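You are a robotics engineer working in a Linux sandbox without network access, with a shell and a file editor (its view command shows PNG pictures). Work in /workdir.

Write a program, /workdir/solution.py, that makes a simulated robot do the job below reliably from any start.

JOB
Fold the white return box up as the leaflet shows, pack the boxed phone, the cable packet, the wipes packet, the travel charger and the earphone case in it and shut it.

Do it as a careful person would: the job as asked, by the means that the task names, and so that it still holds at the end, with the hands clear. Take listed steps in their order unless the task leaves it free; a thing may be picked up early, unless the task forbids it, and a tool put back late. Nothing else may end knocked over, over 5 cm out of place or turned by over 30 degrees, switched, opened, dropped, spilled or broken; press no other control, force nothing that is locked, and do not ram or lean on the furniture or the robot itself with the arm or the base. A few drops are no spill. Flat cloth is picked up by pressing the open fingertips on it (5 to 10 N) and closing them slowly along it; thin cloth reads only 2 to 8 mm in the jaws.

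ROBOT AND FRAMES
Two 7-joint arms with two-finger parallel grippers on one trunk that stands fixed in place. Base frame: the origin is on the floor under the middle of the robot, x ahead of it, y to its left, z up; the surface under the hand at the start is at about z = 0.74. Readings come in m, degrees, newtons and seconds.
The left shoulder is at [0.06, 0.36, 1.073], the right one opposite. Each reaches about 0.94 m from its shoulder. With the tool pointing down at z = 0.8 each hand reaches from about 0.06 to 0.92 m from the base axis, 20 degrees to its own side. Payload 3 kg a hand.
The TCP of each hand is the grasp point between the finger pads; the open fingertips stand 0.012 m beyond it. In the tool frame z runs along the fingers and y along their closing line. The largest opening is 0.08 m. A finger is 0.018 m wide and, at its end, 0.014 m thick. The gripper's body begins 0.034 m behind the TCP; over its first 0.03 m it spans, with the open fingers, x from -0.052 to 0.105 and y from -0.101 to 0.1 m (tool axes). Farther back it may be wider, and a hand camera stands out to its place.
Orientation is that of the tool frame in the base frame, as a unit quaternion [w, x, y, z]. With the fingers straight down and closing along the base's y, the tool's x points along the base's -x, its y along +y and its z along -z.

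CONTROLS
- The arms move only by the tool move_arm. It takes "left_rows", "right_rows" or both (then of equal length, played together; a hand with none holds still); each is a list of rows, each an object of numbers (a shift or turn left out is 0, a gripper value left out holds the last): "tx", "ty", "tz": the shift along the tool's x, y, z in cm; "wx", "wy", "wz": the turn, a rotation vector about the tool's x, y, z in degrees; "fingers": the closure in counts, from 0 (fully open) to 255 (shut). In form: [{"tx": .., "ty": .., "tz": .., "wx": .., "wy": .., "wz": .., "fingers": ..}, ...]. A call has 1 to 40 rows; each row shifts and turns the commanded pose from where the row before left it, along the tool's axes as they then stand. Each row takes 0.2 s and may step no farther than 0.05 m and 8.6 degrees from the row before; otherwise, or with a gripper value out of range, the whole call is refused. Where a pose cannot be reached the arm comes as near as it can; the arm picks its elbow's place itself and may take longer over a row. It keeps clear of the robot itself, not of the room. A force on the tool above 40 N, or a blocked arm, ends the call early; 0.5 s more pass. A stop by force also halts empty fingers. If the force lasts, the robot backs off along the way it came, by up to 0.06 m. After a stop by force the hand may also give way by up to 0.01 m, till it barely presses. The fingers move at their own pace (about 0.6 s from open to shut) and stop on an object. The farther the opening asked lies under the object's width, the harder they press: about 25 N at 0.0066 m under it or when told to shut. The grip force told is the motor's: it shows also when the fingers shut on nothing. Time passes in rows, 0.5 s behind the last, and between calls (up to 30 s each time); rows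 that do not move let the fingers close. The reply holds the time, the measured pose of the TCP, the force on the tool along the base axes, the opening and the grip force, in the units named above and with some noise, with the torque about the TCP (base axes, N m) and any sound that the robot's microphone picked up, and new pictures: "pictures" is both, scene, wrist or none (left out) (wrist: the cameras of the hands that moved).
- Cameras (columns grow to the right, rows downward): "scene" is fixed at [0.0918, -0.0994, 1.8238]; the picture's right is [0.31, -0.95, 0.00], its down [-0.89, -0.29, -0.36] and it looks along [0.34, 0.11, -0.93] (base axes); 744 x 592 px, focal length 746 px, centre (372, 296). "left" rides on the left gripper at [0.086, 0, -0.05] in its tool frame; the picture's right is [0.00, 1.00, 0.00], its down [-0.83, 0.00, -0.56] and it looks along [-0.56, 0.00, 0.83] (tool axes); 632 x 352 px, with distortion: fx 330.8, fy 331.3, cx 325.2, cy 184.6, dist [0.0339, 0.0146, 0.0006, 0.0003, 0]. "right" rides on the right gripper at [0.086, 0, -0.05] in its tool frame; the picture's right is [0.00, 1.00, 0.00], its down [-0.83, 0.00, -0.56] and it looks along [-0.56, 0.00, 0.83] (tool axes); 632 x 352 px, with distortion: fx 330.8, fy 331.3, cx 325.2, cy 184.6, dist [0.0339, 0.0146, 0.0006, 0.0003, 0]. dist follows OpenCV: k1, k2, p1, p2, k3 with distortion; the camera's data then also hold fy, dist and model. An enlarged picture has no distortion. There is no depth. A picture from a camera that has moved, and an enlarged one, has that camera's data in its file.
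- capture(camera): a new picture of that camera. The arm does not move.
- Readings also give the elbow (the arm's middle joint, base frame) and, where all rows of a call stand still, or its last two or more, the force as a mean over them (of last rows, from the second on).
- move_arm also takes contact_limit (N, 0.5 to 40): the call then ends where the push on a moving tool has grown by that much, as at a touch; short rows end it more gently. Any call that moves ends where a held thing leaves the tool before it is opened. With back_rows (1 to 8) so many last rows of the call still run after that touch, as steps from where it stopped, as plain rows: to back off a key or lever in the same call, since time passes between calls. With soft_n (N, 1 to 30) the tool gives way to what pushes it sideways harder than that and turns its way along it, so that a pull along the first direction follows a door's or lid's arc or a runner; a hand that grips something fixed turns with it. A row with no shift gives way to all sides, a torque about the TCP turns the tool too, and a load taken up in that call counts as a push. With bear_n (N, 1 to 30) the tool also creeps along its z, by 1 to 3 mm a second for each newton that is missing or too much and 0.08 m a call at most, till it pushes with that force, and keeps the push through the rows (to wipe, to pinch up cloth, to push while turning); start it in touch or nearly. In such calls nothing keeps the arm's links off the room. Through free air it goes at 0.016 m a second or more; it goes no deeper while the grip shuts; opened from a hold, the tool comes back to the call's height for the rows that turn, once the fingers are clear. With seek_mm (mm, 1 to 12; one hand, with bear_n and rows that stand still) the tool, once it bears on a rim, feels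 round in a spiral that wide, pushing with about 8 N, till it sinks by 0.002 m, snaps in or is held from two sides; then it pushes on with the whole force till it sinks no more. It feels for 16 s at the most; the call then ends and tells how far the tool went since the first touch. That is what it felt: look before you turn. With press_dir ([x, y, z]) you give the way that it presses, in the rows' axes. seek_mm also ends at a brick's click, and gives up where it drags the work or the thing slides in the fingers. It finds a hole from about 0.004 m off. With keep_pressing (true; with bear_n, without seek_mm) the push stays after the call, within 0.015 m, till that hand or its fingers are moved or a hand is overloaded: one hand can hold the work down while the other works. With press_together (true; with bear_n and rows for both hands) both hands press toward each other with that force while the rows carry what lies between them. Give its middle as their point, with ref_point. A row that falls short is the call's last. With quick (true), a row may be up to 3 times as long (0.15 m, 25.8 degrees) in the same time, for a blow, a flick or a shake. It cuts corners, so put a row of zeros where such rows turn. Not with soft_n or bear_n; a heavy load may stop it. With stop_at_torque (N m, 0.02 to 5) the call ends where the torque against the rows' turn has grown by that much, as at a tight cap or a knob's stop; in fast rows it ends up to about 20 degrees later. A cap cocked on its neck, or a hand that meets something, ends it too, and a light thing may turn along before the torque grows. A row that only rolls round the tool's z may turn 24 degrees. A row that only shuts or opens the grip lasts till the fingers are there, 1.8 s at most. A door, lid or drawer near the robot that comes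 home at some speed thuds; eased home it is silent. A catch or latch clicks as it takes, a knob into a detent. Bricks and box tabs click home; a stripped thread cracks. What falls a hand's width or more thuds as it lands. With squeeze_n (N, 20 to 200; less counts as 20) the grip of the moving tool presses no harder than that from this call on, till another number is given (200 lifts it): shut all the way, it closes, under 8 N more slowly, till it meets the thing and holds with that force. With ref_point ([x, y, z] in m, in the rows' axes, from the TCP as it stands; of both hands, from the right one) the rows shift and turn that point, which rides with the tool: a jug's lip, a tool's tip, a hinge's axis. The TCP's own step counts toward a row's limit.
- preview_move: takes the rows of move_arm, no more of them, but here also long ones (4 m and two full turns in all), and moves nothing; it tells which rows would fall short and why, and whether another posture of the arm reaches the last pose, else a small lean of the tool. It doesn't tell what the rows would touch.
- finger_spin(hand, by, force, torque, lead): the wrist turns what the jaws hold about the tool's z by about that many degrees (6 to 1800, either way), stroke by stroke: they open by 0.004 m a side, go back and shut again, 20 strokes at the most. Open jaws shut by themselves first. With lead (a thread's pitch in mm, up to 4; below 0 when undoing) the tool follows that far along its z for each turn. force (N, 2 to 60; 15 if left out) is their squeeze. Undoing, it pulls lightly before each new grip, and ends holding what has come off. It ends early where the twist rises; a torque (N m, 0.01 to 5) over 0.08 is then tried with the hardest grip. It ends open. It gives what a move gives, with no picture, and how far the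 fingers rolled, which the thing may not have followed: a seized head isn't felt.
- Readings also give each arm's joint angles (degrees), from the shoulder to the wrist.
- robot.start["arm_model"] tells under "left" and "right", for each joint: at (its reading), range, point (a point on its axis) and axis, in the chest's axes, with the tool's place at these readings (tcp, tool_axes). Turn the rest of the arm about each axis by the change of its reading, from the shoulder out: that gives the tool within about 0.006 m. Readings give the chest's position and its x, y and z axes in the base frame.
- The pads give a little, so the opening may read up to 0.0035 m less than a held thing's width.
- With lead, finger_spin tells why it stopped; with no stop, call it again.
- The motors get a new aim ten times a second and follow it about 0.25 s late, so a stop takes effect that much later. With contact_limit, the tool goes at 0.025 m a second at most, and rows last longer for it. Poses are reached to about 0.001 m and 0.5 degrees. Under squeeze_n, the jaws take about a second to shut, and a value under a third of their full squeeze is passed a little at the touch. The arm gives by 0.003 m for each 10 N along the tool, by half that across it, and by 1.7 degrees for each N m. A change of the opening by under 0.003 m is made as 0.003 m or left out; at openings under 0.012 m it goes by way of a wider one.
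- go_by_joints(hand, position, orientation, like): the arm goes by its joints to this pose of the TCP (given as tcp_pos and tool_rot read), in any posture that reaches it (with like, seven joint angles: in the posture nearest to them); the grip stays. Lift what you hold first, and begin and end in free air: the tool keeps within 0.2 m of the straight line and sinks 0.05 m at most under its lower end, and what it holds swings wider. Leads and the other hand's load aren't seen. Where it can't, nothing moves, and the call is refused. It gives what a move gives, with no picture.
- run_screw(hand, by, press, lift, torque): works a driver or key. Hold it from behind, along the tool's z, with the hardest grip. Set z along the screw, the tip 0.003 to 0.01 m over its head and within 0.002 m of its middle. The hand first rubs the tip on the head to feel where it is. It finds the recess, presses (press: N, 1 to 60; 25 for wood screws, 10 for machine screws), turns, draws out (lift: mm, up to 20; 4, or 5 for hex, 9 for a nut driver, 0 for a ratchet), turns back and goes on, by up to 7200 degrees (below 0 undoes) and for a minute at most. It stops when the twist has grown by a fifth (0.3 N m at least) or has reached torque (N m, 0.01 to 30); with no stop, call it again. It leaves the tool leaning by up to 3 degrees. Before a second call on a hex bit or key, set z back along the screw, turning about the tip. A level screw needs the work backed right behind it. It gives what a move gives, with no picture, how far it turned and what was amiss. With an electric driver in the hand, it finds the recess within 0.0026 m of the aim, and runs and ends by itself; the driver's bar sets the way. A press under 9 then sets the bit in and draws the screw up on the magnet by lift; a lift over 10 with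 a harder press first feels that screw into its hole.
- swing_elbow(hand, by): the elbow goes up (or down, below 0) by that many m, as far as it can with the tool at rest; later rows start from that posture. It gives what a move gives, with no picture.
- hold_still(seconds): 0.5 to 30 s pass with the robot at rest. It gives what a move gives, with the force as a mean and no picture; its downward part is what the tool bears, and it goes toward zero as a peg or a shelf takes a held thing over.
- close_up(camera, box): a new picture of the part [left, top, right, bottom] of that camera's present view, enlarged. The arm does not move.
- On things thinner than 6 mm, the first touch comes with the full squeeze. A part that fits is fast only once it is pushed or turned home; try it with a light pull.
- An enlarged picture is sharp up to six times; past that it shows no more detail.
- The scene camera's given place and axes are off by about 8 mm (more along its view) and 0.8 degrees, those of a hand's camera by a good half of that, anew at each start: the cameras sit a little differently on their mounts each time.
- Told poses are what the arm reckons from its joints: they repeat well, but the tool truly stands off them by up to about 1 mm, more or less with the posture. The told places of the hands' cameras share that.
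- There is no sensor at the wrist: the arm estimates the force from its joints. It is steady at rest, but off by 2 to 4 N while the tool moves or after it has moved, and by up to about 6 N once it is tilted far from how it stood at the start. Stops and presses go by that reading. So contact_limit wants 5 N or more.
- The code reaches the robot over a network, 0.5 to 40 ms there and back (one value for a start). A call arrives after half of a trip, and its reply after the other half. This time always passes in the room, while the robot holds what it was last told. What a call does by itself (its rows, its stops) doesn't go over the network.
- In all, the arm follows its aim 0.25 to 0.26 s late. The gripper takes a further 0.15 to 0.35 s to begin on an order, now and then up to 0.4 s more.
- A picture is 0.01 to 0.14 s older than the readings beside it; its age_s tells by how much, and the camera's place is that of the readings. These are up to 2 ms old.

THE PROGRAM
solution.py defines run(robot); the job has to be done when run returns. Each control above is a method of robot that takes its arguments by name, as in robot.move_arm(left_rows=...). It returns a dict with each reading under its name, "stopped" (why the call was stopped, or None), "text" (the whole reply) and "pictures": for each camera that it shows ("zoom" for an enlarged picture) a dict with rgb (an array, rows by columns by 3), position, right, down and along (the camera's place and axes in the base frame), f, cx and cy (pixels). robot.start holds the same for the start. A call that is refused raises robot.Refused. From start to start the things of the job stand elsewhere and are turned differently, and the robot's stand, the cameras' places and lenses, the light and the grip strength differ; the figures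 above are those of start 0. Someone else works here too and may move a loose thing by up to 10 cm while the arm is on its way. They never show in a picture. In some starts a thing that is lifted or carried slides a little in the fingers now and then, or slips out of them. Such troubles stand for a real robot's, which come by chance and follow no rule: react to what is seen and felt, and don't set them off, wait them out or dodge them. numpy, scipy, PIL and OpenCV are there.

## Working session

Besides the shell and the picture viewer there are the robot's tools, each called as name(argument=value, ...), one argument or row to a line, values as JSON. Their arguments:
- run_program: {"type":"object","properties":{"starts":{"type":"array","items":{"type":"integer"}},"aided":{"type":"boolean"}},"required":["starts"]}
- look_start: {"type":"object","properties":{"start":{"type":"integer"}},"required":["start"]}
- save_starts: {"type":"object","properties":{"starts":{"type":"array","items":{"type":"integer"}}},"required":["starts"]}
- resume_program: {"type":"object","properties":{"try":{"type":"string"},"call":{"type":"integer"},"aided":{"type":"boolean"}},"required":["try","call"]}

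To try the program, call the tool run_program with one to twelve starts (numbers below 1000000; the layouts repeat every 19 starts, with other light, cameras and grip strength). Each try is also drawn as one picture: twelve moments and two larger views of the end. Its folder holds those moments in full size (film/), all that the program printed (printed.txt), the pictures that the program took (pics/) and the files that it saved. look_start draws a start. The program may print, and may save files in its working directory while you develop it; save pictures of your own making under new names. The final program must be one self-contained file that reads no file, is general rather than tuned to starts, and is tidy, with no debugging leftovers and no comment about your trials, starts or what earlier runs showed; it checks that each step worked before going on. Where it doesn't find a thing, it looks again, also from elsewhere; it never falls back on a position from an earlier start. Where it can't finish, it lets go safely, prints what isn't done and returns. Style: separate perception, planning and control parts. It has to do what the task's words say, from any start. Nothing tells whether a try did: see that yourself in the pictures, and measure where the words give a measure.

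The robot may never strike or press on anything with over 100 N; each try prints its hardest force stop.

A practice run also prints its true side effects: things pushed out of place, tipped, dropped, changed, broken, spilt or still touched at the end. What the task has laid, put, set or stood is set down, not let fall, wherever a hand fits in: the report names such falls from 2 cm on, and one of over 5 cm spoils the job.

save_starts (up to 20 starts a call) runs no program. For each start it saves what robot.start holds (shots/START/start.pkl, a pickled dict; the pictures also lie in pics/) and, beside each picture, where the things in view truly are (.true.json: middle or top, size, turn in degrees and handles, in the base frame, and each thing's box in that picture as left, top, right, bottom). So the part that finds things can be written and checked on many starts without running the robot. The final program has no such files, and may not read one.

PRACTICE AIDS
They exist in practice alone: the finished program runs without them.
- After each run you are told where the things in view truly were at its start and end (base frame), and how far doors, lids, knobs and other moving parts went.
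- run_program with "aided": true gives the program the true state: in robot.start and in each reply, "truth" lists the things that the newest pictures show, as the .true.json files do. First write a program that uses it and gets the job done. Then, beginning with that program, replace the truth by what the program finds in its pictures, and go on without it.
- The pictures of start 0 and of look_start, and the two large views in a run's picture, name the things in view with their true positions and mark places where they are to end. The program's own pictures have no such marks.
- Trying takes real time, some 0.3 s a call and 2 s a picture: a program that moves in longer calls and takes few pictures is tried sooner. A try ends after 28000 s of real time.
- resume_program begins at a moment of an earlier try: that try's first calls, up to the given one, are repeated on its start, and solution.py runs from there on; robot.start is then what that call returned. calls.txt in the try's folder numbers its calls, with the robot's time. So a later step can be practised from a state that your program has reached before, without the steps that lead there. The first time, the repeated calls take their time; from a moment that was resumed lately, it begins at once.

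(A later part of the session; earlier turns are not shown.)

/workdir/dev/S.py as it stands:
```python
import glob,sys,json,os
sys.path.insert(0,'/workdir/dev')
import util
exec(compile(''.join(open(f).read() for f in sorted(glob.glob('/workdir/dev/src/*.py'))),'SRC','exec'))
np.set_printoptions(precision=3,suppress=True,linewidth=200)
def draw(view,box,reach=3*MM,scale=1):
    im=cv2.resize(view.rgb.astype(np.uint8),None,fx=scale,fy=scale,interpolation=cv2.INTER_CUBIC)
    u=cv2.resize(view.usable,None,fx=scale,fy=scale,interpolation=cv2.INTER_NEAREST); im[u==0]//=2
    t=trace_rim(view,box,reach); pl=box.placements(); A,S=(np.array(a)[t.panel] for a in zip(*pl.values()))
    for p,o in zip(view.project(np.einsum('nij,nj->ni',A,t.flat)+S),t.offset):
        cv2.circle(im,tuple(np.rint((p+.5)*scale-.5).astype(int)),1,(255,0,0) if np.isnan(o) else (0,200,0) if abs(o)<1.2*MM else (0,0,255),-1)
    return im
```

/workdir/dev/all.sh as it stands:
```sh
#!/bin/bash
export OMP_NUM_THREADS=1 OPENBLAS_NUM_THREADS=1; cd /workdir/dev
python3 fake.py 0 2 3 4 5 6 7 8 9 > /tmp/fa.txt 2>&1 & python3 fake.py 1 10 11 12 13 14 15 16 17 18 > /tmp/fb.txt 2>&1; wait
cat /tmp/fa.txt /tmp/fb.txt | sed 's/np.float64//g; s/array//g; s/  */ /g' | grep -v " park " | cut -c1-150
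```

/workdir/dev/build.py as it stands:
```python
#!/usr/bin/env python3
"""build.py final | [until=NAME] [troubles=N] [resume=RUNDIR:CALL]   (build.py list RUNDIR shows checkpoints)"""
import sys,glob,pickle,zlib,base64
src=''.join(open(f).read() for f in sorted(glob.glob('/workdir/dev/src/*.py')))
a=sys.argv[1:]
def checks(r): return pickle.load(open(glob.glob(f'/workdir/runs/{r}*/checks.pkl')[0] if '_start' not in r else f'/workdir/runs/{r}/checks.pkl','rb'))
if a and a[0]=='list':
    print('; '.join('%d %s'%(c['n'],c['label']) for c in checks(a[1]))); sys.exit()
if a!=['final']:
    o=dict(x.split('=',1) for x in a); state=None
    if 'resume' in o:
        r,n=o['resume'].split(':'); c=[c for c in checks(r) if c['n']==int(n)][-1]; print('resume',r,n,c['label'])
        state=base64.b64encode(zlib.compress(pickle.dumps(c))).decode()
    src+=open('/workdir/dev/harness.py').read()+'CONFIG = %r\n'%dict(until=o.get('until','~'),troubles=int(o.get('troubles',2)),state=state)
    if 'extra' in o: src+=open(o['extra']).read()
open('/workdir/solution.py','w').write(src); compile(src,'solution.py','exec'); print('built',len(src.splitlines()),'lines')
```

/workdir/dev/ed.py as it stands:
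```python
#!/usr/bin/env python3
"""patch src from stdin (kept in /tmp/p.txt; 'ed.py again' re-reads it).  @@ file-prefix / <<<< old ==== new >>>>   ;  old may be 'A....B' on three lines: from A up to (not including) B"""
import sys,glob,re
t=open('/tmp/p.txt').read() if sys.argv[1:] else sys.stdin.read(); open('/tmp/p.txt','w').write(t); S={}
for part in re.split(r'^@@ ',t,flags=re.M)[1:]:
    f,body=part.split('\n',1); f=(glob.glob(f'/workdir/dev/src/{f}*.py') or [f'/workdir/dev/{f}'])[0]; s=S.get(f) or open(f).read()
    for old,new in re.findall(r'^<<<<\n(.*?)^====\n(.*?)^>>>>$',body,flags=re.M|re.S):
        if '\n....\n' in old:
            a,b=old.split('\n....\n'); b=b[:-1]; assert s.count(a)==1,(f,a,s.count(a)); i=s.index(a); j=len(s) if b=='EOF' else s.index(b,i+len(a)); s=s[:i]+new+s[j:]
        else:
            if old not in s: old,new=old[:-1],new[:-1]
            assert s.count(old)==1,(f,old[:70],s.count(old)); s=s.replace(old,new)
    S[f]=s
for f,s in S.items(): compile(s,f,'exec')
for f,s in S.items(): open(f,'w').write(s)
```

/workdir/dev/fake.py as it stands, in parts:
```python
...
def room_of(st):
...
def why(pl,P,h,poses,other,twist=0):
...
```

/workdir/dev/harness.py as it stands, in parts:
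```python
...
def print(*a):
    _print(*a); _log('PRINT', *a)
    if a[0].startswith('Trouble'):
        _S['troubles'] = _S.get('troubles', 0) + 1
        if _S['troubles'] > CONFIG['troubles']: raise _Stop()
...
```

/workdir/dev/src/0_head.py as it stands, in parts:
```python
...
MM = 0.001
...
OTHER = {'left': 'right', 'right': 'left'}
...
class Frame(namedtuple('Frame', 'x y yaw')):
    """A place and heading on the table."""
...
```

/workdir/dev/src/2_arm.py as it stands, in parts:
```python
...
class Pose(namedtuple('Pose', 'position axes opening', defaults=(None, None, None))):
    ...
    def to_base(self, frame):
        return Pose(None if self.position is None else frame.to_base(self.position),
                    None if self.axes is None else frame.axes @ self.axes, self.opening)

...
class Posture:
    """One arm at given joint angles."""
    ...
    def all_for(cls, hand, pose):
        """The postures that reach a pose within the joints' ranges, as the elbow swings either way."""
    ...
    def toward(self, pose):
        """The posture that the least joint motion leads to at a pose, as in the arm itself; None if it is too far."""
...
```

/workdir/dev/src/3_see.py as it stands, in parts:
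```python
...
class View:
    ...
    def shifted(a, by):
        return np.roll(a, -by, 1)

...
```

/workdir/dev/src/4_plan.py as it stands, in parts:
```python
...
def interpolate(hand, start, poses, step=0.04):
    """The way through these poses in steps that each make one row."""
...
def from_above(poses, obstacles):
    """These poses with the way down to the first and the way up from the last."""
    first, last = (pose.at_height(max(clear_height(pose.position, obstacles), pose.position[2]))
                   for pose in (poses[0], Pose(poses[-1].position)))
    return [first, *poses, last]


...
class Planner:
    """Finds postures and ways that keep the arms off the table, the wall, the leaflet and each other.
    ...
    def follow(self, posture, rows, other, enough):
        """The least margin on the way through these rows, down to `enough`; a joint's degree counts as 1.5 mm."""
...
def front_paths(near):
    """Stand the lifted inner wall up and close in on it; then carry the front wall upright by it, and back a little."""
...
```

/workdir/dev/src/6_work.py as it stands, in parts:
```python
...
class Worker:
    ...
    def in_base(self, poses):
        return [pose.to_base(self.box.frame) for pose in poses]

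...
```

```bash
cd /workdir/dev; cat > /tmp/tw.py <<'END'
import sys; sys.path.insert(0,'/workdir/dev')
from fake import *
pl=Planner(room_of(0)); fr=Frame(.42,.035,180); other=Posture('right',[1,41,30,139,-33,-7,-34])
a,b,_=front_paths(X); poses=[p.to_base(fr) for p in a+b if p.position is not None]
poses=from_above(poses,np.array([[.42,.1,.8]]))
for P in sorted(Posture.all_for('left',poses[0]),key=lambda p:p.twist):
    out=[]
    for step in(.004,.02,.04):
        rows=interpolate('left',poses[0],poses,step); Q=P; tw=[]
        for r in rows:
            Q=Q.toward(r); tw.append(Q.twist)
        out.append('%.0f tw %.0f..%.0f'%(1000*pl.follow(P,rows,other,-9),min(tw),max(tw)))
    print(P.joints.round(),out,why(pl,P,'left',poses,other)[:2])
END
python3 /tmp/tw.py
```

```text
[118.  39. -84. 152.  67.  45. -22.] ['-12 tw -84..-58', '-12 tw -84..-58', '-12 tw -84..-57'] ('q3', 0)
[117.  32. -83. 153.  61.  39. -19.] ['-11 tw -83..-54', '-11 tw -83..-53', '-11 tw -83..-52'] ('q3', 0)
[115.  25. -82. 154.  54.  34. -15.] ['-9 tw -82..-49', '-9 tw -82..-47', '-9 tw -82..-46'] ('q3', 0)
[114.  19. -82. 154.  47.  29.  -9.] ['-8 tw -82..-44', '-8 tw -82..-42', '-8 tw -82..-39'] ('q3', 0)
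[112.  14. -81. 155.  38.  26.  -4.] ['-8 tw -81..-40', '-8 tw -81..-36', '-8 tw -81..-34'] ('q3', 0)
[110.   9. -80. 156.  30.  24.   2.] ['-6 tw -80..-36', '-6 tw -80..-32', '-6 tw -80..-31'] ('q3', 0)
[106.   6. -78. 157.  22.  22.   8.] ['-4 tw -78..-33', '-4 tw -78..-30', '-4 tw -78..-30'] ('ease', 0)
[100.   4. -73. 157.  16.  21.  12.] ['-4 tw -73..-31', '-4 tw -73..-32', '-4 tw -73..-32'] ('ease', 0)
[ 92.   2. -66. 157.  12.  21.  15.] ['-3 tw -66..-28', '-3 tw -66..-31', '-3 tw -66..-30'] ('ease', 0)
[ 84.   2. -58. 158.  11.  21.  16.] ['-2 tw -58..-25', '-2 tw -58..-27', '-2 tw -59..-27'] ('ease', 0)
[ 75.   1. -50. 158.   9.  21.  17.] ['-2 tw -50..-20', '-2 tw -52..-22', '-2 tw -54..-23'] ('ease', 0)
[ 67.   1. -41. 158.   9.  21.  17.] ['-1 tw -43..-15', '-1 tw -46..-16', '-1 tw -47..-18'] ('ease', 1)
[ 58.   1. -33. 158.   8.  21.  18.] ['-1 tw -36..-10', '-1 tw -38..-11', '-1 tw -40..-12'] ('ease', 5)
[ 49.   1. -24. 158.   8.  21.  18.] ['-1 tw -28..-5', '-1 tw -30..-6', '-1 tw -32..-7'] ('ease', 5)
[ 41.   1. -16. 158.   7.  21.  18.] ['-1 tw -20..-1', '-1 tw -22..-2', '-1 tw -23..-2'] ('ease', 4)
[ 32.   1.  -8. 158.   7.  21.  19.] ['-0 tw -13..2', '-0 tw -14..2', '-0 tw -15..1'] ('ease', 3)
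[ 24.   1.   1. 158.   6.  21.  19.] ['-0 tw -5..4', '-0 tw -6..4', '-0 tw -6..4'] ('ease', 3)
[ 15.   1.   9. 158.   6.  21.  19.] ['-0 tw 1..9', '-0 tw 2..9', '-0 tw 2..9'] ('ease', 3)
[  7.   1.  18. 158.   6.  21.  19.] ['-0 tw 6..18', '-0 tw 7..18', '-0 tw 8..18'] ('ease', 3)
[ -2.   1.  26. 158.   5.  20.  20.] ['-0 tw 9..26', '-0 tw 10..26', '-0 tw 10..26'] ('ease', 2)
[-10.   1.  35. 158.   5.  20.  20.] ['-1 tw 11..35', '-1 tw 12..35', '-1 tw 13..35'] ('ease', 2)
[-19.   1.  43. 158.   4.  20.  20.] ['-1 tw 14..43', '-1 tw 15..43', '-1 tw 16..43'] ('ease', 1)
[-27.   1.  51. 158.   3.  20.  21.] ['-2 tw 17..51', '-2 tw 18..51', '-2 tw 20..51'] ('ease', 1)
[-36.   2.  60. 158.   2.  20.  22.] ['-2 tw 20..60', '-2 tw 22..60', '-2 tw 22..60'] ('ease', 0)
[-44.   2.  68. 158.   0.  20.  23.] ['-3 tw 22..68', '-3 tw 25..68', '-3 tw 25..68'] ('ease', 0)
[-52.   4.  75. 158.  -3.  20.  26.] ['-4 tw 24..75', '-4 tw 26..75', '-4 tw 26..75'] ('ease', 0)
[-58.   6.  80. 158.  -9.  21.  30.] ['-5 tw 26..80', '-5 tw 24..80', '-5 tw 24..80'] ('q3', 0)
[-61.   9.  81. 157. -18.  21.  36.] ['-8 tw 28..81', '-8 tw 25..81', '-8 tw 25..81'] ('q3', 0)
[-63.  13.  81. 157. -27.  23.  42.] ['-8 tw 32..81', '-8 tw 29..81', '-8 tw 28..81'] ('q3', 0)
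[-65.  17.  81. 156. -36.  25.  49.] ['-8 tw 37..81', '-8 tw 34..81', '-8 tw 32..81'] ('q3', 0)
[-66.  22.  81. 155. -44.  28.  54.] ['-8 tw 42..81', '-8 tw 40..81', '-8 tw 38..81'] ('q3', 0)
[-68.  28.  82. 154. -52.  32.  60.] ['-9 tw 48..82', '-9 tw 47..82', '-9 tw 45..82'] ('q3', 0)
[-69.  34.  82. 153. -59.  37.  64.] ['-10 tw 53..82', '-10 tw 52..82', '-10 tw 51..82'] ('q3', 0)
[-70.  41.  83. 152. -65.  43.  68.] ['-11 tw 58..83', '-11 tw 57..83', '-11 tw 57..83'] ('q3', 0)
[-71.  49.  84. 151. -71.  50.  71.] ['-12 tw 62..84', '-12 tw 62..84', '-12 tw 61..84'] ('q3', 0)
```

```bash
cd /workdir/dev; python3 ed.py <<'END'
@@ 4
<<<<
        rows, best = poses[:1], (None, 2 * TIGHT)
....
    def room_for(
====
        rows, best, score = poses[:1], (None, 2 * TIGHT), 2 * TIGHT
        for row in interpolate(hand, poses[0], poses, 0.02):
            if np.abs(row.position - rows[-1].position).max() > 0.008 or np.abs(row.axes - rows[-1].axes).max() > 0.05:
                rows.append(row)
        for posture in sorted(Posture.all_for(hand, poses[0]), key=lambda posture: abs(posture.twist - twist)):
            cost = abs(posture.twist - twist) * 0.03 * MM
            if score + cost >= 0:
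                break
            margin = min(0, self.follow(posture, rows, other, score + cost))
            if margin - cost > score:
                best, score = (posture, margin), margin - cost
        return best

>>>>
<<<<
TIGHT = -0.012  # the least margin that the arms may still move with
====
EASY, TIGHT = -0.0015, -0.012  # the margin that counts as room enough, and the least that the arms may move with
>>>>
@@ 6
<<<<
self.in_base([start.shifted(shift)]), other) >= 0:
====
self.in_base([start.shifted(shift)]), other) >= EASY:
>>>>
@@ 8
<<<<
self.arms.posture(OTHER[hand])) >= 0:
====
self.arms.posture(OTHER[hand])) >= EASY:
>>>>
<<<<
poses, least=0.0):
====
poses, least=EASY):
>>>>
<<<<
for least in (0, TIGHT / 2) for
====
for least in (EASY, TIGHT / 2) for
>>>>
END
./all.sh | grep -v "^ end" | sed 's/^START \([0-9]*\).*/START \1/' | tr '\n' '|' | sed 's/|START/\nSTART/g' | cut -c1-700; python3 build.py troubles=4
```

```text
START 0| tight -7 left place_blank>shift_blank>travel ('q4', 15, 17, -10)| 94 place_blank>shift_blank>slide {'left play': 3.584}| 95 place_blank>shift_blank>inspect>watch>visit>travel>swing {'left play': 3.584}| 96 place_blank>shift_blank>inspect>watch>visit>travel>swing {'left play': 3.584}| slow lay the flat box between the hands 39| tight -8 right fold_lid_rims>lift>action>approach>travel ('q4', 26, 29, 48)| 358 fold_lid_rims>lift>action>approach>travel>swing {'right play': 3.032}| 359 fold_lid_rims>lift>action {'right play': 2.853}| tight -9 right fold_lid_rims>bend>action>approach>travel ('q4', 2, 22, 76)| 366 fold_lid_rims>bend>action>approach>travel>swing {'right play': 3.153}| 367 fo
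START 2
START 3| 420 pack>action>move_thing>travel>swing {'right play': 2.878}| 421 pack>action>move_thing>travel>swing {'right play': 2.878}
START 4
START 5
START 6| 389 pack>action>move_thing>travel>swing {'right play': 2.892}| 390 pack>action>move_thing>travel>swing {'right play': 2.892}
START 7
START 8| slow lay the flat box between the hands 16| slow pack the earphone case 58
START 9| slow pack the travel charger 30
START 1| tight -4 right pack>action>move_thing>travel ('ease', 6, 69, 0)| 414 pack>action>move_thing>put {'right leaflet': -0.001}
START 10
START 11
START 12
START 13
START 14
START 15
START 16
START 17
START 18|
built 2266 lines
```

run_program(
  starts=[0,1,3,5,6,7,12,13,17,18],
  aided=true,
)

```text
start 0: the program ran to its end; ended at 639 s after 446 calls; force stops 3, the hardest at 41 N; side effects: none; picture: runs/054_start0/film.png
truly, at the start (base frame, m): white return box middle [0.462, 0.033, 0.741], turned 163.0 degrees; boxed phone middle [0.413, 0.399, 0.748], turned 134.0 degrees; white return box inside top [0.461, 0.031, 0.743], turned 163.0 degrees; cable packet middle [0.342, 0.261, 0.75], turned 105.0 degrees; wipes packet middle [0.598, -0.187, 0.749], turned 23.0 degrees; travel charger middle [0.551, -0.36, 0.751], turned -103.0 degrees; earphone case middle [0.347, -0.419, 0.751], turned 111.0 degrees; white return box left lid wing middle [0.513, -0.207, 0.741], turned to 0.0 degrees (shut 90.0, open 0.0); white return box inner wall middle [0.51, 0.193, 0.741], turned to -0.0 degrees (shut 90.0, open 0.0); white return box wall top middle [0.501, 0.165, 0.741], turned to -0.0 degrees (shut 90.0, open 0.0); white return box front wall middle [0.493, 0.136, 0.741], turned to -0.0 degrees (shut 90.0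, open 0.0); white return box lid flap middle [0.373, -0.264, 0.741], turned to 0.0 degrees (shut 90.0, open 0.0); white return box left back ear middle [0.554, -0.107, 0.741], turned to 0.0 degrees (shut 90.0, open 0.0); white return box lid middle [0.401, -0.17, 0.741], turned to -0.0 degrees (shut 90.0, open 0.0); white return box right front ear middle [0.37, 0.172, 0.741], turned to -0.0 degrees (shut 90.0, open 0.0); white return box left front ear middle [0.615, 0.099, 0.741], turned to -0.0 degrees (shut 90.0, open 0.0)
truly, at the end (base frame, m): white return box middle [0.43, 0.028, 0.741], turned 179.0 degrees; boxed phone middle [0.413, 0.399, 0.748], turned 134.0 degrees; white return box inside top [0.43, 0.026, 0.743], turned 179.0 degrees; cable packet middle [0.551, 0.315, 0.75], turned 123.0 degrees; wipes packet middle [0.647, -0.26, 0.749], turned 22.0 degrees; travel charger middle [0.551, -0.36, 0.751], turned -103.0 degrees; earphone case middle [0.347, -0.419, 0.751], turned 111.0 degrees; white return box lid flap middle [0.427, -0.248, 0.858], turned to 21.4 degrees (shut 90.0, open 0.0); white return box lid middle [0.428, -0.169, 0.802], turned to 7.4 degrees (shut 90.0, open 0.0); white return box left lid wing middle [0.545, -0.172, 0.804], turned to 0.8 degrees (shut 90.0, open 0.0); white return box right lid wing middle [0.31, -0.17, 0.804], turned to 0.8 degrees (shut 90.0, open 0.0); white return box wall top middle [0.431, 0.106, 0.795], turned to 86.4 degrees (shut 90.0, open 0.0); white return box front wall middle [0.431, 0.109, 0.768], turned to 89.5 degrees (shut 90.0, open 0.0); white return box inner wall middle [0.43, 0.102, 0.769], turned to 92.8 degrees (shut 90.0, open 0.0); white return box left front ear middle [0.503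, 0.105, 0.768], turned to 89.6 degrees (shut 90.0, open 0.0)
truly, parts that move: white return box left lid wing turns from 90 (shut) to 0 (open) degrees: 0 at the start, 0 to 0.9 on the way, 0.8 at the end; white return box inner wall turns from 90 (shut) to 0 (open) degrees: -0 at the start, -0 to 124.5 on the way, 92.8 at the end; white return box wall top turns from 90 (shut) to 0 (open) degrees: -0 at the start, -2.1 to 86.8 on the way, 86.4 at the end; white return box front wall turns from 90 (shut) to 0 (open) degrees: -0 at the start, -0 to 90.5 on the way, 89.5 at the end; white return box lid flap turns from 90 (shut) to 0 (open) degrees: 0 at the start, 0 to 26.6 on the way, 21.4 at the end; white return box left back ear turns from 90 (shut) to 0 (open) degrees: 0 at the start, -28 to 154.5 on the way, 90.3 at the end; white return box lid turns from 90 (shut) to 0 (open) degrees: -0 at the start, -0.1 to 26.7 on the way, 7.4 at the end; white return box right front ear turns from 90 (shut) to 0 (open) degrees: -0 at the start, -48.8 to 153.8 on the way, 89.6 at the end
Trouble folding the side: the left hand stopped: stopped in row 7 (right hand): the force on the tool passed its limit at 40 N (the readings are from after the stop); the commanded pose is now the measured one.
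Trouble folding the side: the left hand stopped: stopped in row 12 (left hand): the force on the tool passed its limit at 41 N (the readings are from after the stop); the commanded pose is now the measured one.
Trouble folding the ear: the left hand stopped: stopped in row 15 (right hand): the force on the tool passed its limit at 40 N (the readings are from after the stop); the commanded pose is now the measured one.
Trouble folding the wing: the right hand stopped: stopped in row 3 (right hand): the arm was blocked (forearm on the other arm); the commanded pose is now the measured one.
Stopped: the left hand stopped: stopped in row 3 (left hand): the arm was blocked (hand on something outside); the commanded pose is now the measured one. Not done: fold the lid's wings and flap; pack the wipes packet; pack the earphone case; pack the travel charger; pack the cable packet; pack the boxed phone; shut the box.

start 1: the program ran to its end; ended at 605 s after 409 calls; force stops 1, the hardest at 40 N; side effects: none; picture: runs/054_start1/film.png
truly, at the start (base frame, m): white return box middle [0.534, -0.162, 0.741], turned -173.0 degrees; boxed phone middle [0.616, 0.263, 0.748], turned 107.0 degrees; white return box inside top [0.534, -0.164, 0.743], turned -173.0 degrees; cable packet middle [0.659, 0.112, 0.75], turned -147.0 degrees; wipes packet middle [0.782, -0.472, 0.749], turned 80.0 degrees; travel charger middle [0.514, -0.587, 0.751], turned 74.0 degrees; earphone case middle [0.856, -0.411, 0.751], turned 65.0 degrees; white return box right lid wing middle [0.443, -0.389, 0.741], turned to 0.0 degrees (shut 90.0, open 0.0); white return box lid middle [0.559, -0.372, 0.741], turned to 0.0 degrees (shut 90.0, open 0.0); white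 return box right back ear middle [0.42, -0.284, 0.741], turned to 0.0 degrees (shut 90.0, open 0.0); white return box lid flap middle [0.571, -0.47, 0.741], turned to 0.0 degrees (shut 90.0, open 0.0); white return box back wall middle [0.547, -0.27, 0.741], turned to -0.0 degrees (shut 90.0, open 0.0); white return box right side middle [0.407, -0.177, 0.741], turned to 0.0 degrees (shut 90.0, open 0.0); white return box left lid wing middle [0.676, -0.362, 0.741], turned to 0.0 degrees (shut 90.0, open 0.0); white return box right front ear middle [0.394, -0.071, 0.741], turned to -0.0 degrees (shut 90.0, open 0.0); white return box inner wall middle [0.514, 0.004, 0.741], turned to -0.0 degrees (shut 90.0, open 0.0)
truly, at the end (base frame, m): white return box middle [0.554, 0.033, 0.742], turned -179.0 degrees; boxed phone middle [0.627, 0.303, 0.748], turned -180.0 degrees; white return box inside top [0.554, 0.031, 0.743], turned -179.0 degrees; cable packet middle [0.48, 0.319, 0.75], turned -147.0 degrees; wipes packet middle [0.782, -0.472, 0.749], turned 80.0 degrees; travel charger middle [0.514, -0.587, 0.751], turned 74.0 degrees; earphone case middle [0.856, -0.411, 0.751], turned 65.0 degrees; white return box lid flap middle [0.559, -0.267, 0.794], turned to 19.6 degrees (shut 90.0, open 0.0); white return box right lid wing middle [0.44, -0.181, 0.763], turned to 0.2 degrees (shut 90.0, open 0.0); white return box wall top middle [0.553, 0.112, 0.795], turned to 87.2 degrees (shut 90.0, open 0.0); white return box lid middle [0.558, -0.175, 0.762], turned to 15.9 degrees (shut 90.0, open 0.0); white return box front wall middle [0.553, 0.115, 0.768], turned to 89.5 degrees (shut 90.0, open 0.0)
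truly, parts that move: white return box right lid wing turns from 90 (shut) to 0 (open) degrees: 0 at the start, 0 to 0.3 on the way, 0.2 at the end; white return box lid turns from 90 (shut) to 0 (open) degrees: 0 at the start, -0.1 to 15.9 on the way, 15.9 at the end; white return box right back ear turns from 90 (shut) to 0 (open) degrees: 0 at the start, -34.7 to 154.9 on the way, 91.1 at the end; white return box lid flap turns from 90 (shut) to 0 (open) degrees: 0 at the start, 0 to 19.7 on the way, 19.6 at the end; white return box back wall turns from 90 (shut) to 0 (open) degrees: -0 at the start, -1.6 to 0.1 on the way, -1 at the end; white return box right side turns from 90 (shut) to 0 (open) degrees: 0 at the start, 0 to 150.1 on the way, 89.1 at the end; white return box left lid wing turns from 90 (shut) to 0 (open) degrees: 0 at the start, 0 to 0.3 on the way, 0.3 at the end; white return box right front ear turns from 90 (shut) to 0 (open) degrees: -0 at the start, -34.4 to 157.1 on the way, 89.6 at the end
Trouble folding the side: the left hand stopped: stopped in row 1 (left hand): the force on the tool passed its limit at 40 N (the readings are from after the stop); the commanded pose is now the measured one.
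Stopped: no success in folding the back. Not done: raise the back wall and the lid; fold the lid's wings and flap; pack the wipes packet; pack the earphone case; pack the travel charger; pack the cable packet; pack the boxed phone; shut the box.

start 3: the program ran to its end; ended at 899 s after 617 calls; force stops 2, the hardest at 40 N; side effects: none; picture: runs/054_start3/film.png
truly, at the start (base frame, m): white return box middle [0.659, 0.028, 0.741], turned -175.0 degrees; boxed phone middle [0.47, 0.34, 0.748], turned 66.0 degrees; white return box inside top [0.659, 0.027, 0.743], turned -175.0 degrees; cable packet middle [0.443, 0.12, 0.75], turned 137.0 degrees; wipes packet middle [0.667, -0.501, 0.749], turned 50.0 degrees; travel charger middle [0.496, -0.298, 0.751], turned -125.0 degrees; earphone case middle [0.484, -0.466, 0.751], turned -98.0 degrees; white return box wall top middle [0.647, 0.166, 0.741], turned to -0.0 degrees (shut 90.0, open 0.0); white return box inner wall middle [0.645, 0.195, 0.741], turned to -0.0 degrees (shut 90.0, open 0.0); white return box front wall middle [0.65, 0.136, 0.741], turned to -0.0 degrees (shut 90.0, open 0.0); white return box right front ear middle [0.522, 0.125, 0.741], turned to -0.0 degrees (shut 90.0, open 0.0); white return box left front ear middle [0.777, 0.146, 0.741], turned to -0.0 degrees (shut 90.0, open 0.0); white return box right side middle [0.531, 0.018, 0.741], turned to 0.0 degrees (shut 90.0, open 0.0); white return box left side middle [0.786, 0.039, 0.741], turned to 0.0 degrees (shut 90.0, open 0.0); white return box right lid wing middle [0.559, -0.195, 0.741], turned to 0.0 degrees (shut 90.0, open 0.0); white return box back wall middle [0.668, -0.079,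 0.741], turned to -0.0 degrees (shut 90.0, open 0.0)
truly, at the end (base frame, m): white return box wall top middle [0.582, 0.103, 0.795], turned to 86.7 degrees (shut 90.0, open 0.0)
truly, parts that move: white return box wall top turns from 90 (shut) to 0 (open) degrees: -0 at the start, -0.5 to 86.9 on the way, 86.7 at the end; white return box inner wall turns from 90 (shut) to 0 (open) degrees: -0 at the start, -0 to 125.5 on the way, 92.5 at the end; white return box front wall turns from 90 (shut) to 0 (open) degrees: -0 at the start, -0.1 to 90.5 on the way, 89.5 at the end; white return box right front ear turns from 90 (shut) to 0 (open) degrees: -0 at the start, -38.8 to 154.1 on the way, 89.6 at the end; white return box left front ear turns from 90 (shut) to 0 (open) degrees: -0 at the start, -27.8 to 152.9 on the way, 89.6 at the end; white return box right side turns from 90 (shut) to 0 (open) degrees: 0 at the start, 0 to 151.2 on the way, 89.5 at the end; white return box left side turns from 90 (shut) to 0 (open) degrees: 0 at the start, 0 to 148.3 on the way, 89.5 at the end; white return box right lid wing turns from 90 (shut) to 0 (open) degrees: 0 at the start, 0 to 150.3 on the way, 88.3 at the end
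Trouble folding the side: the left hand stopped: stopped in row 7 (right hand): the force on the tool passed its limit at 40 N (the readings are from after the stop); the commanded pose is now the measured one.
Trouble folding the ear: the left hand stopped: stopped in row 16 (right hand): the force on the tool passed its limit at 40 N (the readings are from after the stop); the commanded pose is now the measured one.
The box is folded, packed and shut.

start 5: the program ran to its end; ended at 888 s after 601 calls; force stops 0; side effects: none; picture: runs/054_start5/film.png
truly, at the start (base frame, m): white return box middle [0.607, -0.047, 0.741], turned 20.0 degrees; boxed phone middle [0.537, 0.422, 0.748], turned 122.0 degrees; white return box inside top [0.606, -0.046, 0.743], turned 20.0 degrees; cable packet middle [0.886, 0.354, 0.75], turned -106.0 degrees; wipes packet middle [0.795, -0.247, 0.749], turned 48.0 degrees; travel charger middle [0.667, -0.439, 0.751], turned -106.0 degrees; earphone case middle [0.67, -0.363, 0.751], turned -140.0 degrees; white return box lid middle [0.534, 0.151, 0.741], turned to -0.0 degrees (shut 90.0, open 0.0); white return box lid flap middle [0.501, 0.244, 0.741], turned to 0.0 degrees (shut 90.0, open 0.0); white return box right lid wing middle [0.644, 0.195, 0.741], turned to 0.0 degrees (shut 90.0, open 0.0); white return box left front ear middle [0.523, -0.192, 0.741], turned to -0.0 degrees (shut 90.0, open 0.0); white return box left lid wing middle [0.423, 0.114, 0.741], turned to 0.0 degrees (shut 90.0, open 0.0); white return box back wall middle [0.57, 0.055, 0.741], turned to -0.0 degrees (shut 90.0, open 0.0); white return box left side middle [0.486, -0.091, 0.741], turned to 0.0 degrees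 (shut 90.0, open 0.0); white return box right back ear middle [0.69, 0.098, 0.741], turned to 0.0 degrees (shut 90.0, open 0.0); white return box left back ear middle [0.45, 0.01, 0.741], turned to 0.0 degrees (shut 90.0, open 0.0)
truly, at the end (base frame, m): white return box middle [0.603, -0.04, 0.741], turned 12.0 degrees; boxed phone middle [0.572, 0.0, 0.751], turned 12.0 degrees; white return box inside top [0.602, -0.038, 0.743], turned 12.0 degrees; cable packet middle [0.656, -0.054, 0.753], turned -169.0 degrees; wipes packet middle [0.591, -0.08, 0.752], turned 101.0 degrees; travel charger middle [0.67, -0.005, 0.754], turned -78.0 degrees; earphone case middle [0.538, -0.069, 0.754], turned -79.0 degrees; white return box wall top middle [0.618, -0.117, 0.795], turned to 86.4 degrees (shut 90.0, open 0.0)
truly, parts that move: white return box lid turns from 90 (shut) to 0 (open) degrees: -0 at the start, -0.1 to 94.1 on the way, 94.1 at the end; white return box lid flap turns from 90 (shut) to 0 (open) degrees: 0 at the start, 0 to 102.1 on the way, 85.8 at the end; white return box right lid wing turns from 90 (shut) to 0 (open) degrees: 0 at the start, 0 to 148.1 on the way, 88.1 at the end; white return box left front ear turns from 90 (shut) to 0 (open) degrees: -0 at the start, -16.5 to 154.3 on the way, 89.6 at the end; white return box left lid wing turns from 90 (shut) to 0 (open) degrees: 0 at the start, 0 to 150.4 on the way, 88.1 at the end; white return box back wall turns from 90 (shut) to 0 (open) degrees: -0 at the start, -0.5 to 90.5 on the way, 88 at the end; white return box left side turns from 90 (shut) to 0 (open) degrees: 0 at the start, 0 to 151.9 on the way, 89.6 at the end; white return box right back ear turns from 90 (shut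) to 0 (open) degrees: 0 at the start, -25.9 to 153.9 on the way, 89.5 at the end
Trouble packing the cable packet: the box is not in sight.
Trouble packing the cable packet: the box is not in sight.
The box is folded, packed and shut.

start 6: the program ran to its end; ended at 858 s after 598 calls; force stops 2, the hardest at 40 N; side effects: none; picture: runs/054_start6/film.png
truly, at the start (base frame, m): white return box middle [0.575, -0.014, 0.741], turned -168.0 degrees; boxed phone middle [0.653, 0.319, 0.748], turned -126.0 degrees; white return box inside top [0.575, -0.016, 0.743], turned -168.0 degrees; wipes packet middle [0.649, -0.449, 0.749], turned 53.0 degrees; travel charger middle [0.478, -0.405, 0.751], turned -48.0 degrees; earphone case middle [0.782, -0.454, 0.751], turned 167.0 degrees; white return box wall top middle [0.546, 0.121, 0.741], turned to -0.0 degrees (shut 90.0, open 0.0); white return box inner wall middle [0.539, 0.15, 0.741], turned to -0.0 degrees (shut 90.0, open 0.0); white return box right lid wing middle [0.506, -0.249, 0.741], turned to 0.0 degrees (shut 90.0, open 0.0); white return box front wall middle [0.552, 0.092, 0.741], turned to -0.0 degrees (shut 90.0, open 0.0); white return box left front ear middle [0.677, 0.118, 0.741], turned to -0.0 degrees (shut 90.0, open 0.0); white return box lid middle [0.62, -0.22, 0.741], turned to 0.0 degrees (shut 90.0, open 0.0); white return box lid flap middle [0.641, -0.317, 0.741], turned to 0.0 degrees (shut 90.0, open 0.0); white return box right back ear middle [0.473, -0.146, 0.741], turned to 0.0 degrees (shut 90.0, open 0.0); white return box left side middle [0.7, 0.013, 0.741], turned to 0.0 degrees (shut 90.0, open 0.0); white return box back wall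 middle [0.598, -0.12, 0.741], turned to -0.0 degrees (shut 90.0, open 0.0)
truly, at the end (base frame, m): white return box wall top middle [0.574, 0.117, 0.795], turned to 86.5 degrees (shut 90.0, open 0.0)
truly, parts that move: white return box wall top turns from 90 (shut) to 0 (open) degrees: -0 at the start, -0.8 to 87 on the way, 86.5 at the end; white return box inner wall turns from 90 (shut) to 0 (open) degrees: -0 at the start, -0 to 125.2 on the way, 92.8 at the end; white return box right lid wing turns from 90 (shut) to 0 (open) degrees: 0 at the start, 0 to 149.4 on the way, 88.1 at the end; white return box front wall turns from 90 (shut) to 0 (open) degrees: -0 at the start, -0.1 to 90.5 on the way, 89.5 at the end; white return box left front ear turns from 90 (shut) to 0 (open) degrees: -0 at the start, -26.5 to 154.2 on the way, 89.6 at the end; white return box lid turns from 90 (shut) to 0 (open) degrees: 0 at the start, -0.1 to 94.5 on the way, 94.5 at the end; white return box lid flap turns from 90 (shut) to 0 (open) degrees: 0 at the start, 0 to 104.4 on the way, 85.3 at the end; white return box right back ear turns from 90 (shut) to 0 (open) degrees: 0 at the start, -39.9 to 155.1 on the way, 89.5 at the end
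Trouble folding the side: the left hand stopped: stopped in row 6 (right hand): the force on the tool passed its limit at 40 N (the readings are from after the stop); the commanded pose is now the measured one.
Trouble folding the side: the left hand stopped: stopped in row 4 (left hand): the force on the tool passed its limit at 40 N (the readings are from after the stop); the commanded pose is now the measured one.
The box is folded, packed and shut.

start 7: the program ran to its end; ended at 893 s after 618 calls; force stops 2, the hardest at 40 N; side effects: none; picture: runs/054_start7/film.png
truly, at the start (base frame, m): white return box middle [0.617, -0.097, 0.741], turned 163.0 degrees; boxed phone middle [0.515, 0.273, 0.748], turned -48.0 degrees; white return box inside top [0.617, -0.099, 0.743], turned 163.0 degrees; cable packet middle [0.71, 0.261, 0.75], turned 173.0 degrees; wipes packet middle [0.556, -0.524, 0.749], turned 81.0 degrees; travel charger middle [0.454, -0.46, 0.751], turned 85.0 degrees; earphone case middle [0.453, -0.599, 0.751], turned -152.0 degrees; white return box right front ear middle [0.526, 0.043, 0.741], turned to -0.0 degrees (shut 90.0, open 0.0); white return box right side middle [0.494, -0.06, 0.741], turned to 0.0 degrees (shut 90.0, open 0.0); white return box lid flap middle [0.527, -0.393, 0.741], turned to 0.0 degrees (shut 90.0, open 0.0); white return box lid middle [0.555, -0.299, 0.741], turned to 0.0 degrees (shut 90.0, open 0.0); white return box right lid wing middle [0.442, -0.268, 0.741], turned to 0.0 degrees (shut 90.0, open 0.0); white return box front wall middle [0.649, 0.006, 0.741], turned to -0.0 degrees (shut 90.0, open 0.0); white return box wall top middle [0.657, 0.035, 0.741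], turned to -0.0 degrees (shut 90.0, open 0.0); white return box inner wall middle [0.666, 0.063, 0.741], turned to -0.0 degrees (shut 90.0, open 0.0); white return box left lid wing middle [0.667, -0.337, 0.741], turned to 0.0 degrees (shut 90.0, open 0.0)
truly, at the end (base frame, m): white return box wall top middle [0.584, 0.107, 0.795], turned to 85.7 degrees (shut 90.0, open 0.0)
truly, parts that move: white return box right front ear turns from 90 (shut) to 0 (open) degrees: -0 at the start, -42.3 to 154.6 on the way, 89.6 at the end; white return box right side turns from 90 (shut) to 0 (open) degrees: 0 at the start, 0 to 152.2 on the way, 89.6 at the end; white return box lid flap turns from 90 (shut) to 0 (open) degrees: 0 at the start, -0.1 to 103.3 on the way, 86.4 at the end; white return box lid turns from 90 (shut) to 0 (open) degrees: 0 at the start, -0.1 to 93.6 on the way, 93.6 at the end; white return box right lid wing turns from 90 (shut) to 0 (open) degrees: 0 at the start, 0 to 149.5 on the way, 88.1 at the end; white return box front wall turns from 90 (shut) to 0 (open) degrees: -0 at the start, -0 to 90.5 on the way, 89.5 at the end; white return box wall top turns from 90 (shut) to 0 (open) degrees: -0 at the start, -0.4 to 86.3 on the way, 85.7 at the end; white return box inner wall turns from 90 (shut) to 0 (open) degrees: -0 at the start, -0 to 124.8 on the way, 93.5 at the end
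Trouble folding the side: the left hand stopped: stopped in row 6 (right hand): the force on the tool passed its limit at 40 N (the readings are from after the stop); the commanded pose is now the measured one.
Trouble folding the side: the left hand stopped: stopped in row 6 (right hand): the force on the tool passed its limit at 40 N (the readings are from after the stop); the commanded pose is now the measured one.
The box is folded, packed and shut.

start 12: the program ran to its end; ended at 127 s after 84 calls; force stops 0; side effects: none; picture: runs/054_start12/film.png
truly, at the start (base frame, m): white return box middle [0.515, -0.162, 0.741], turned 159.0 degrees; boxed phone middle [0.388, 0.224, 0.748], turned -41.0 degrees; white return box inside top [0.514, -0.163, 0.743], turned 159.0 degrees; cable packet middle [0.629, 0.165, 0.75], turned -21.0 degrees; travel charger middle [0.718, -0.523, 0.751], turned -114.0 degrees; earphone case middle [0.663, -0.368, 0.751], turned -171.0 degrees; white return box inner wall middle [0.574, -0.005, 0.741], turned to -0.0 degrees (shut 90.0, open 0.0); white return box left front ear middle [0.672, -0.107, 0.741], turned to -0.0 degrees (shut 90.0, open 0.0); white return box wall top middle [0.564, -0.033, 0.741], turned to -0.0 degrees (shut 90.0, open 0.0); leaflet middle [0.842, -0.157, 0.873], turned -98.0 degrees; white return box front wall middle [0.553, -0.061, 0.741], turned to -0.0 degrees (shut 90.0, open 0.0); white return box left lid wing middle [0.548, -0.404, 0.741], turned to 0.0 degrees (shut 90.0, open 0.0); white return box left side middle [0.634, -0.207, 0.741], turned to 0.0 degrees (shut 90.0, open 0.0); white return box lid middle [0.439, -0.359, 0.741], turned to 0.0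 degrees (shut 90.0, open 0.0); white return box left back ear middle [0.596, -0.308, 0.741], turned to 0.0 degrees (shut 90.0, open 0.0); white return box lid flap middle [0.404, -0.451, 0.741], turned to 0.0 degrees (shut 90.0, open 0.0)
truly, at the end (base frame, m): white return box middle [0.515, -0.162, 0.741], turned 159.0 degrees; boxed phone middle [0.415, 0.311, 0.748], turned 0.0 degrees; white return box inside top [0.514, -0.163, 0.743], turned 159.0 degrees; cable packet middle [0.658, 0.281, 0.75], turned -21.0 degrees; wipes packet middle [0.397, -0.552, 0.749], turned -153.0 degrees; travel charger middle [0.718, -0.523, 0.751], turned -114.0 degrees; earphone case middle [0.663, -0.368, 0.751], turned -171.0 degrees; small yellow plug middle [0.512, 0.47, 0.744], turned -90.0 degrees; yellow lead middle [0.401, 0.515, 0.742]; white return box right front ear middle [0.433, -0.016, 0.741], turned to -0.0 degrees (shut 90.0, open 0.0); white return box inner wall middle [0.574, -0.005, 0.741], turned to -0.0 degrees (shut 90.0, open 0.0); white return box wall top middle [0.564, -0.033, 0.741], turned to -0.0 degrees (shut 90.0, open 0.0); white return box front wall middle [0.553, -0.061, 0.741], turned to -0.0 degrees (shut 90.0, open 0.0); white return box right side middle [0.395, -0.116, 0.741], turned to 0.0 degrees (shut 90.0, open 0.0)
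truly, parts that move: white return box inner wall turns from 90 (shut) to 0 (open) degrees: -0 at the start, -0 to -0 on the way, -0 at the end; white return box left front ear turns from 90 (shut) to 0 (open) degrees: -0 at the start, -0 to -0 on the way, -0 at the end; white return box wall top turns from 90 (shut) to 0 (open) degrees: -0 at the start, -0 to -0 on the way, -0 at the end; white return box front wall turns from 90 (shut) to 0 (open) degrees: -0 at the start, -0 to -0 on the way, -0 at the end; white return box left lid wing turns from 90 (shut) to 0 (open) degrees: 0 at the start, 0 to 0 on the way, 0 at the end; white return box left side turns from 90 (shut) to 0 (open) degrees: 0 at the start, 0 to 0 on the way, 0 at the end; white return box lid turns from 90 (shut) to 0 (open) degrees: 0 at the start, 0 to 0 on the way, 0 at the end; white return box left back ear turns from 90 (shut) to 0 (open) degrees: 0 at the start, 0 to 0 on the way, 0 at the end
Trouble moving the flat box: the right arm finds no way there.
Trouble moving the flat box: the right arm finds no way there.
Trouble moving the flat box: the right arm finds no way there.
Stopped: no success in moving the flat box. Not done: lay the flat box between the hands; fold the sides up; fold the front ears in; raise the front wall; roll the front wall over and lock it; fold the back ears in; raise the back wall and the lid; fold the lid's wings and flap; pack the wipes packet; pack the earphone case; pack the travel charger; pack the cable packet; pack the boxed phone; shut the box.
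The hands could not be taken away: the right arm finds no way there.

start 13: the program ran to its end; ended at 448 s after 318 calls; force stops 4, the hardest at 60 N; side effects: rb box inner is still touched; rb box lid is still touched; picture: runs/054_start13/film.png
truly, at the start (base frame, m): white return box middle [0.556, -0.044, 0.741], turned 166.0 degrees; boxed phone middle [0.477, 0.338, 0.748], turned -108.0 degrees; white return box inside top [0.555, -0.046, 0.743], turned 166.0 degrees; cable packet middle [0.643, 0.203, 0.75], turned -168.0 degrees; wipes packet middle [0.748, -0.413, 0.749], turned -164.0 degrees; travel charger middle [0.643, -0.407, 0.751], turned 39.0 degrees; earphone case middle [0.49, -0.513, 0.751], turned -164.0 degrees; white return box lid middle [0.504, -0.249, 0.741], turned to 0.0 degrees (shut 90.0, open 0.0); white return box right lid wing middle [0.389, -0.223, 0.741], turned to 0.0 degrees (shut 90.0, open 0.0); white return box lid flap middle [0.479, -0.344, 0.741], turned to 0.0 degrees (shut 90.0, open 0.0); white return box back wall middle [0.529, -0.149, 0.741], turned to -0.0 degrees (shut 90.0, open 0.0); white return box right front ear middle [0.458, 0.092, 0.741], turned to -0.0 degrees (shut 90.0, open 0.0); white return box right back ear middle [0.405, -0.117, 0.741], turned to 0.0 degrees (shut 90.0, open 0.0); white return box left lid wing middle [0.617, -0.281, 0.741], turned to 0.0 degrees (shut 90.0, open 0.0); white return box right side middle [0.431, -0.013, 0.741], turned to 0.0 degrees (shut 90.0, open 0.0); white return box front wall middle [0.582, 0.061, 0.741], turned to -0.0 degrees (shut 90.0, open 0.0)
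truly, at the end (base frame, m): white return box middle [0.51, 0.046, 0.741], turned 179.0 degrees; boxed phone middle [0.477, 0.338, 0.748], turned -108.0 degrees; white return box inside top [0.51, 0.044, 0.743], turned 179.0 degrees; cable packet middle [0.637, 0.303, 0.75], turned -167.0 degrees; wipes packet middle [0.748, -0.413, 0.749], turned -164.0 degrees; travel charger middle [0.643, -0.407, 0.751], turned 39.0 degrees; white return box inner wall middle [0.511, 0.142, 0.79], turned to 81.6 degrees (shut 90.0, open 0.0); white return box back wall middle [0.509, -0.062, 0.741], turned to -0.0 degrees (shut 90.0, open 0.0); white return box front wall middle [0.511, 0.147, 0.76], turned to 42.9 degrees (shut 90.0, open 0.0); white return box lid middle [0.508, -0.165, 0.741], turned to 0.0 degrees (shut 90.0, open 0.0); white return box wall top middle [0.511, 0.167, 0.781], turned to 42.5 degrees (shut 90.0, open 0.0); white return box left front ear middle [0.584, 0.119, 0.769], turned to 98.9 degrees (shut 90.0, open 0.0); white return box right front ear middle [0.438, 0.121, 0.768], turned to 97.4 degrees (shut 90.0, open 0.0); white return box left back ear middle [0.616, -0.062, 0.768], turned to -10.9 degrees (shut 90.0, open 0.0); white return box right back ear middle [0.399, -0.059, 0.768], turned to -16.7 degrees (shut 90.0, open 0.0); white return box left lid wing middle [0.625, -0.17, 0.742], turned to 0.2 degrees (shut 90.0, open 0.0)
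truly, parts that move: white return box lid turns from 90 (shut) to 0 (open) degrees: 0 at the start, -0.1 to 1 on the way, 0 at the end; white return box right lid wing turns from 90 (shut) to 0 (open) degrees: 0 at the start, 0 to 0.3 on the way, 0.3 at the end; white return box lid flap turns from 90 (shut) to 0 (open) degrees: 0 at the start, 0 to 0 on the way, 0 at the end; white return box back wall turns from 90 (shut) to 0 (open) degrees: -0 at the start, -0.8 to 0.1 on the way, -0 at the end; white return box right front ear turns from 90 (shut) to 0 (open) degrees: -0 at the start, -41.7 to 153.8 on the way, 97.4 at the end; white return box right back ear turns from 90 (shut) to 0 (open) degrees: 0 at the start, -42 to 0 on the way, -16.7 at the end; white return box left lid wing turns from 90 (shut) to 0 (open) degrees: 0 at the start, 0 to 0.2 on the way, 0.2 at the end; white return box right side turns from 90 (shut) to 0 (open) degrees: 0 at the start, 0 to 152 on the way, 89.3 at the end
Trouble folding the front: the left hand stopped: stopped in row 5 (left hand): the held thing left the tool; the commanded pose is now the measured one.
Trouble folding the front: the left hand stopped: stopped in row 23 (left hand): the force on the tool passed its limit at 48 N (the readings are from after the stop); the commanded pose is now the measured one.
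Trouble folding the front: the left hand stopped: stopped in row 24 (left hand): the force on the tool passed its limit at 60 N (the readings are from after the stop); the commanded pose is now the measured one.
Trouble folding the front: the left hand stopped: stopped in row 23 (left hand): the force on the tool passed its limit at 41 N (the readings are from after the stop); the commanded pose is now the measured one.
Trouble folding the front: the left hand stopped: stopped in row 24 (left hand): the force on the tool passed its limit at 50 N (the readings are from after the stop); the commanded pose is now the measured one.

start 17: the program ran to its end; ended at 636 s after 442 calls; force stops 0; side effects: none; picture: runs/054_start17/film.png
truly, at the start (base frame, m): white return box middle [0.542, 0.0, 0.741], turned -176.0 degrees; boxed phone middle [0.682, 0.251, 0.748], turned 8.0 degrees; white return box inside top [0.542, -0.002, 0.743], turned -176.0 degrees; cable packet middle [0.617, 0.43, 0.75], turned 65.0 degrees; wipes packet middle [0.829, -0.428, 0.749], turned 16.0 degrees; travel charger middle [0.55, -0.402, 0.751], turned 107.0 degrees; earphone case middle [0.468, -0.418, 0.751], turned -103.0 degrees; white return box left front ear middle [0.662, 0.116, 0.741], turned to -0.0 degrees (shut 90.0, open 0.0); white return box lid flap middle [0.562, -0.309, 0.741], turned to 0.0 degrees (shut 90.0, open 0.0); white return box lid middle [0.556, -0.211, 0.741], turned to 0.0 degrees (shut 90.0, open 0.0); white return box right lid wing middle [0.439, -0.222, 0.741], turned to 0.0 degrees (shut 90.0, open 0.0); white return box wall top middle [0.532, 0.138, 0.741], turned to -0.0 degrees (shut 90.0, open 0.0); white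 return box left side middle [0.669, 0.009, 0.741], turned to 0.0 degrees (shut 90.0, open 0.0); white return box inner wall middle [0.53, 0.167, 0.741], turned to -0.0 degrees (shut 90.0, open 0.0); white return box front wall middle [0.534, 0.108, 0.741], turned to -0.0 degrees (shut 90.0, open 0.0); white return box left lid wing middle [0.673, -0.206, 0.741], turned to 0.0 degrees (shut 90.0, open 0.0)
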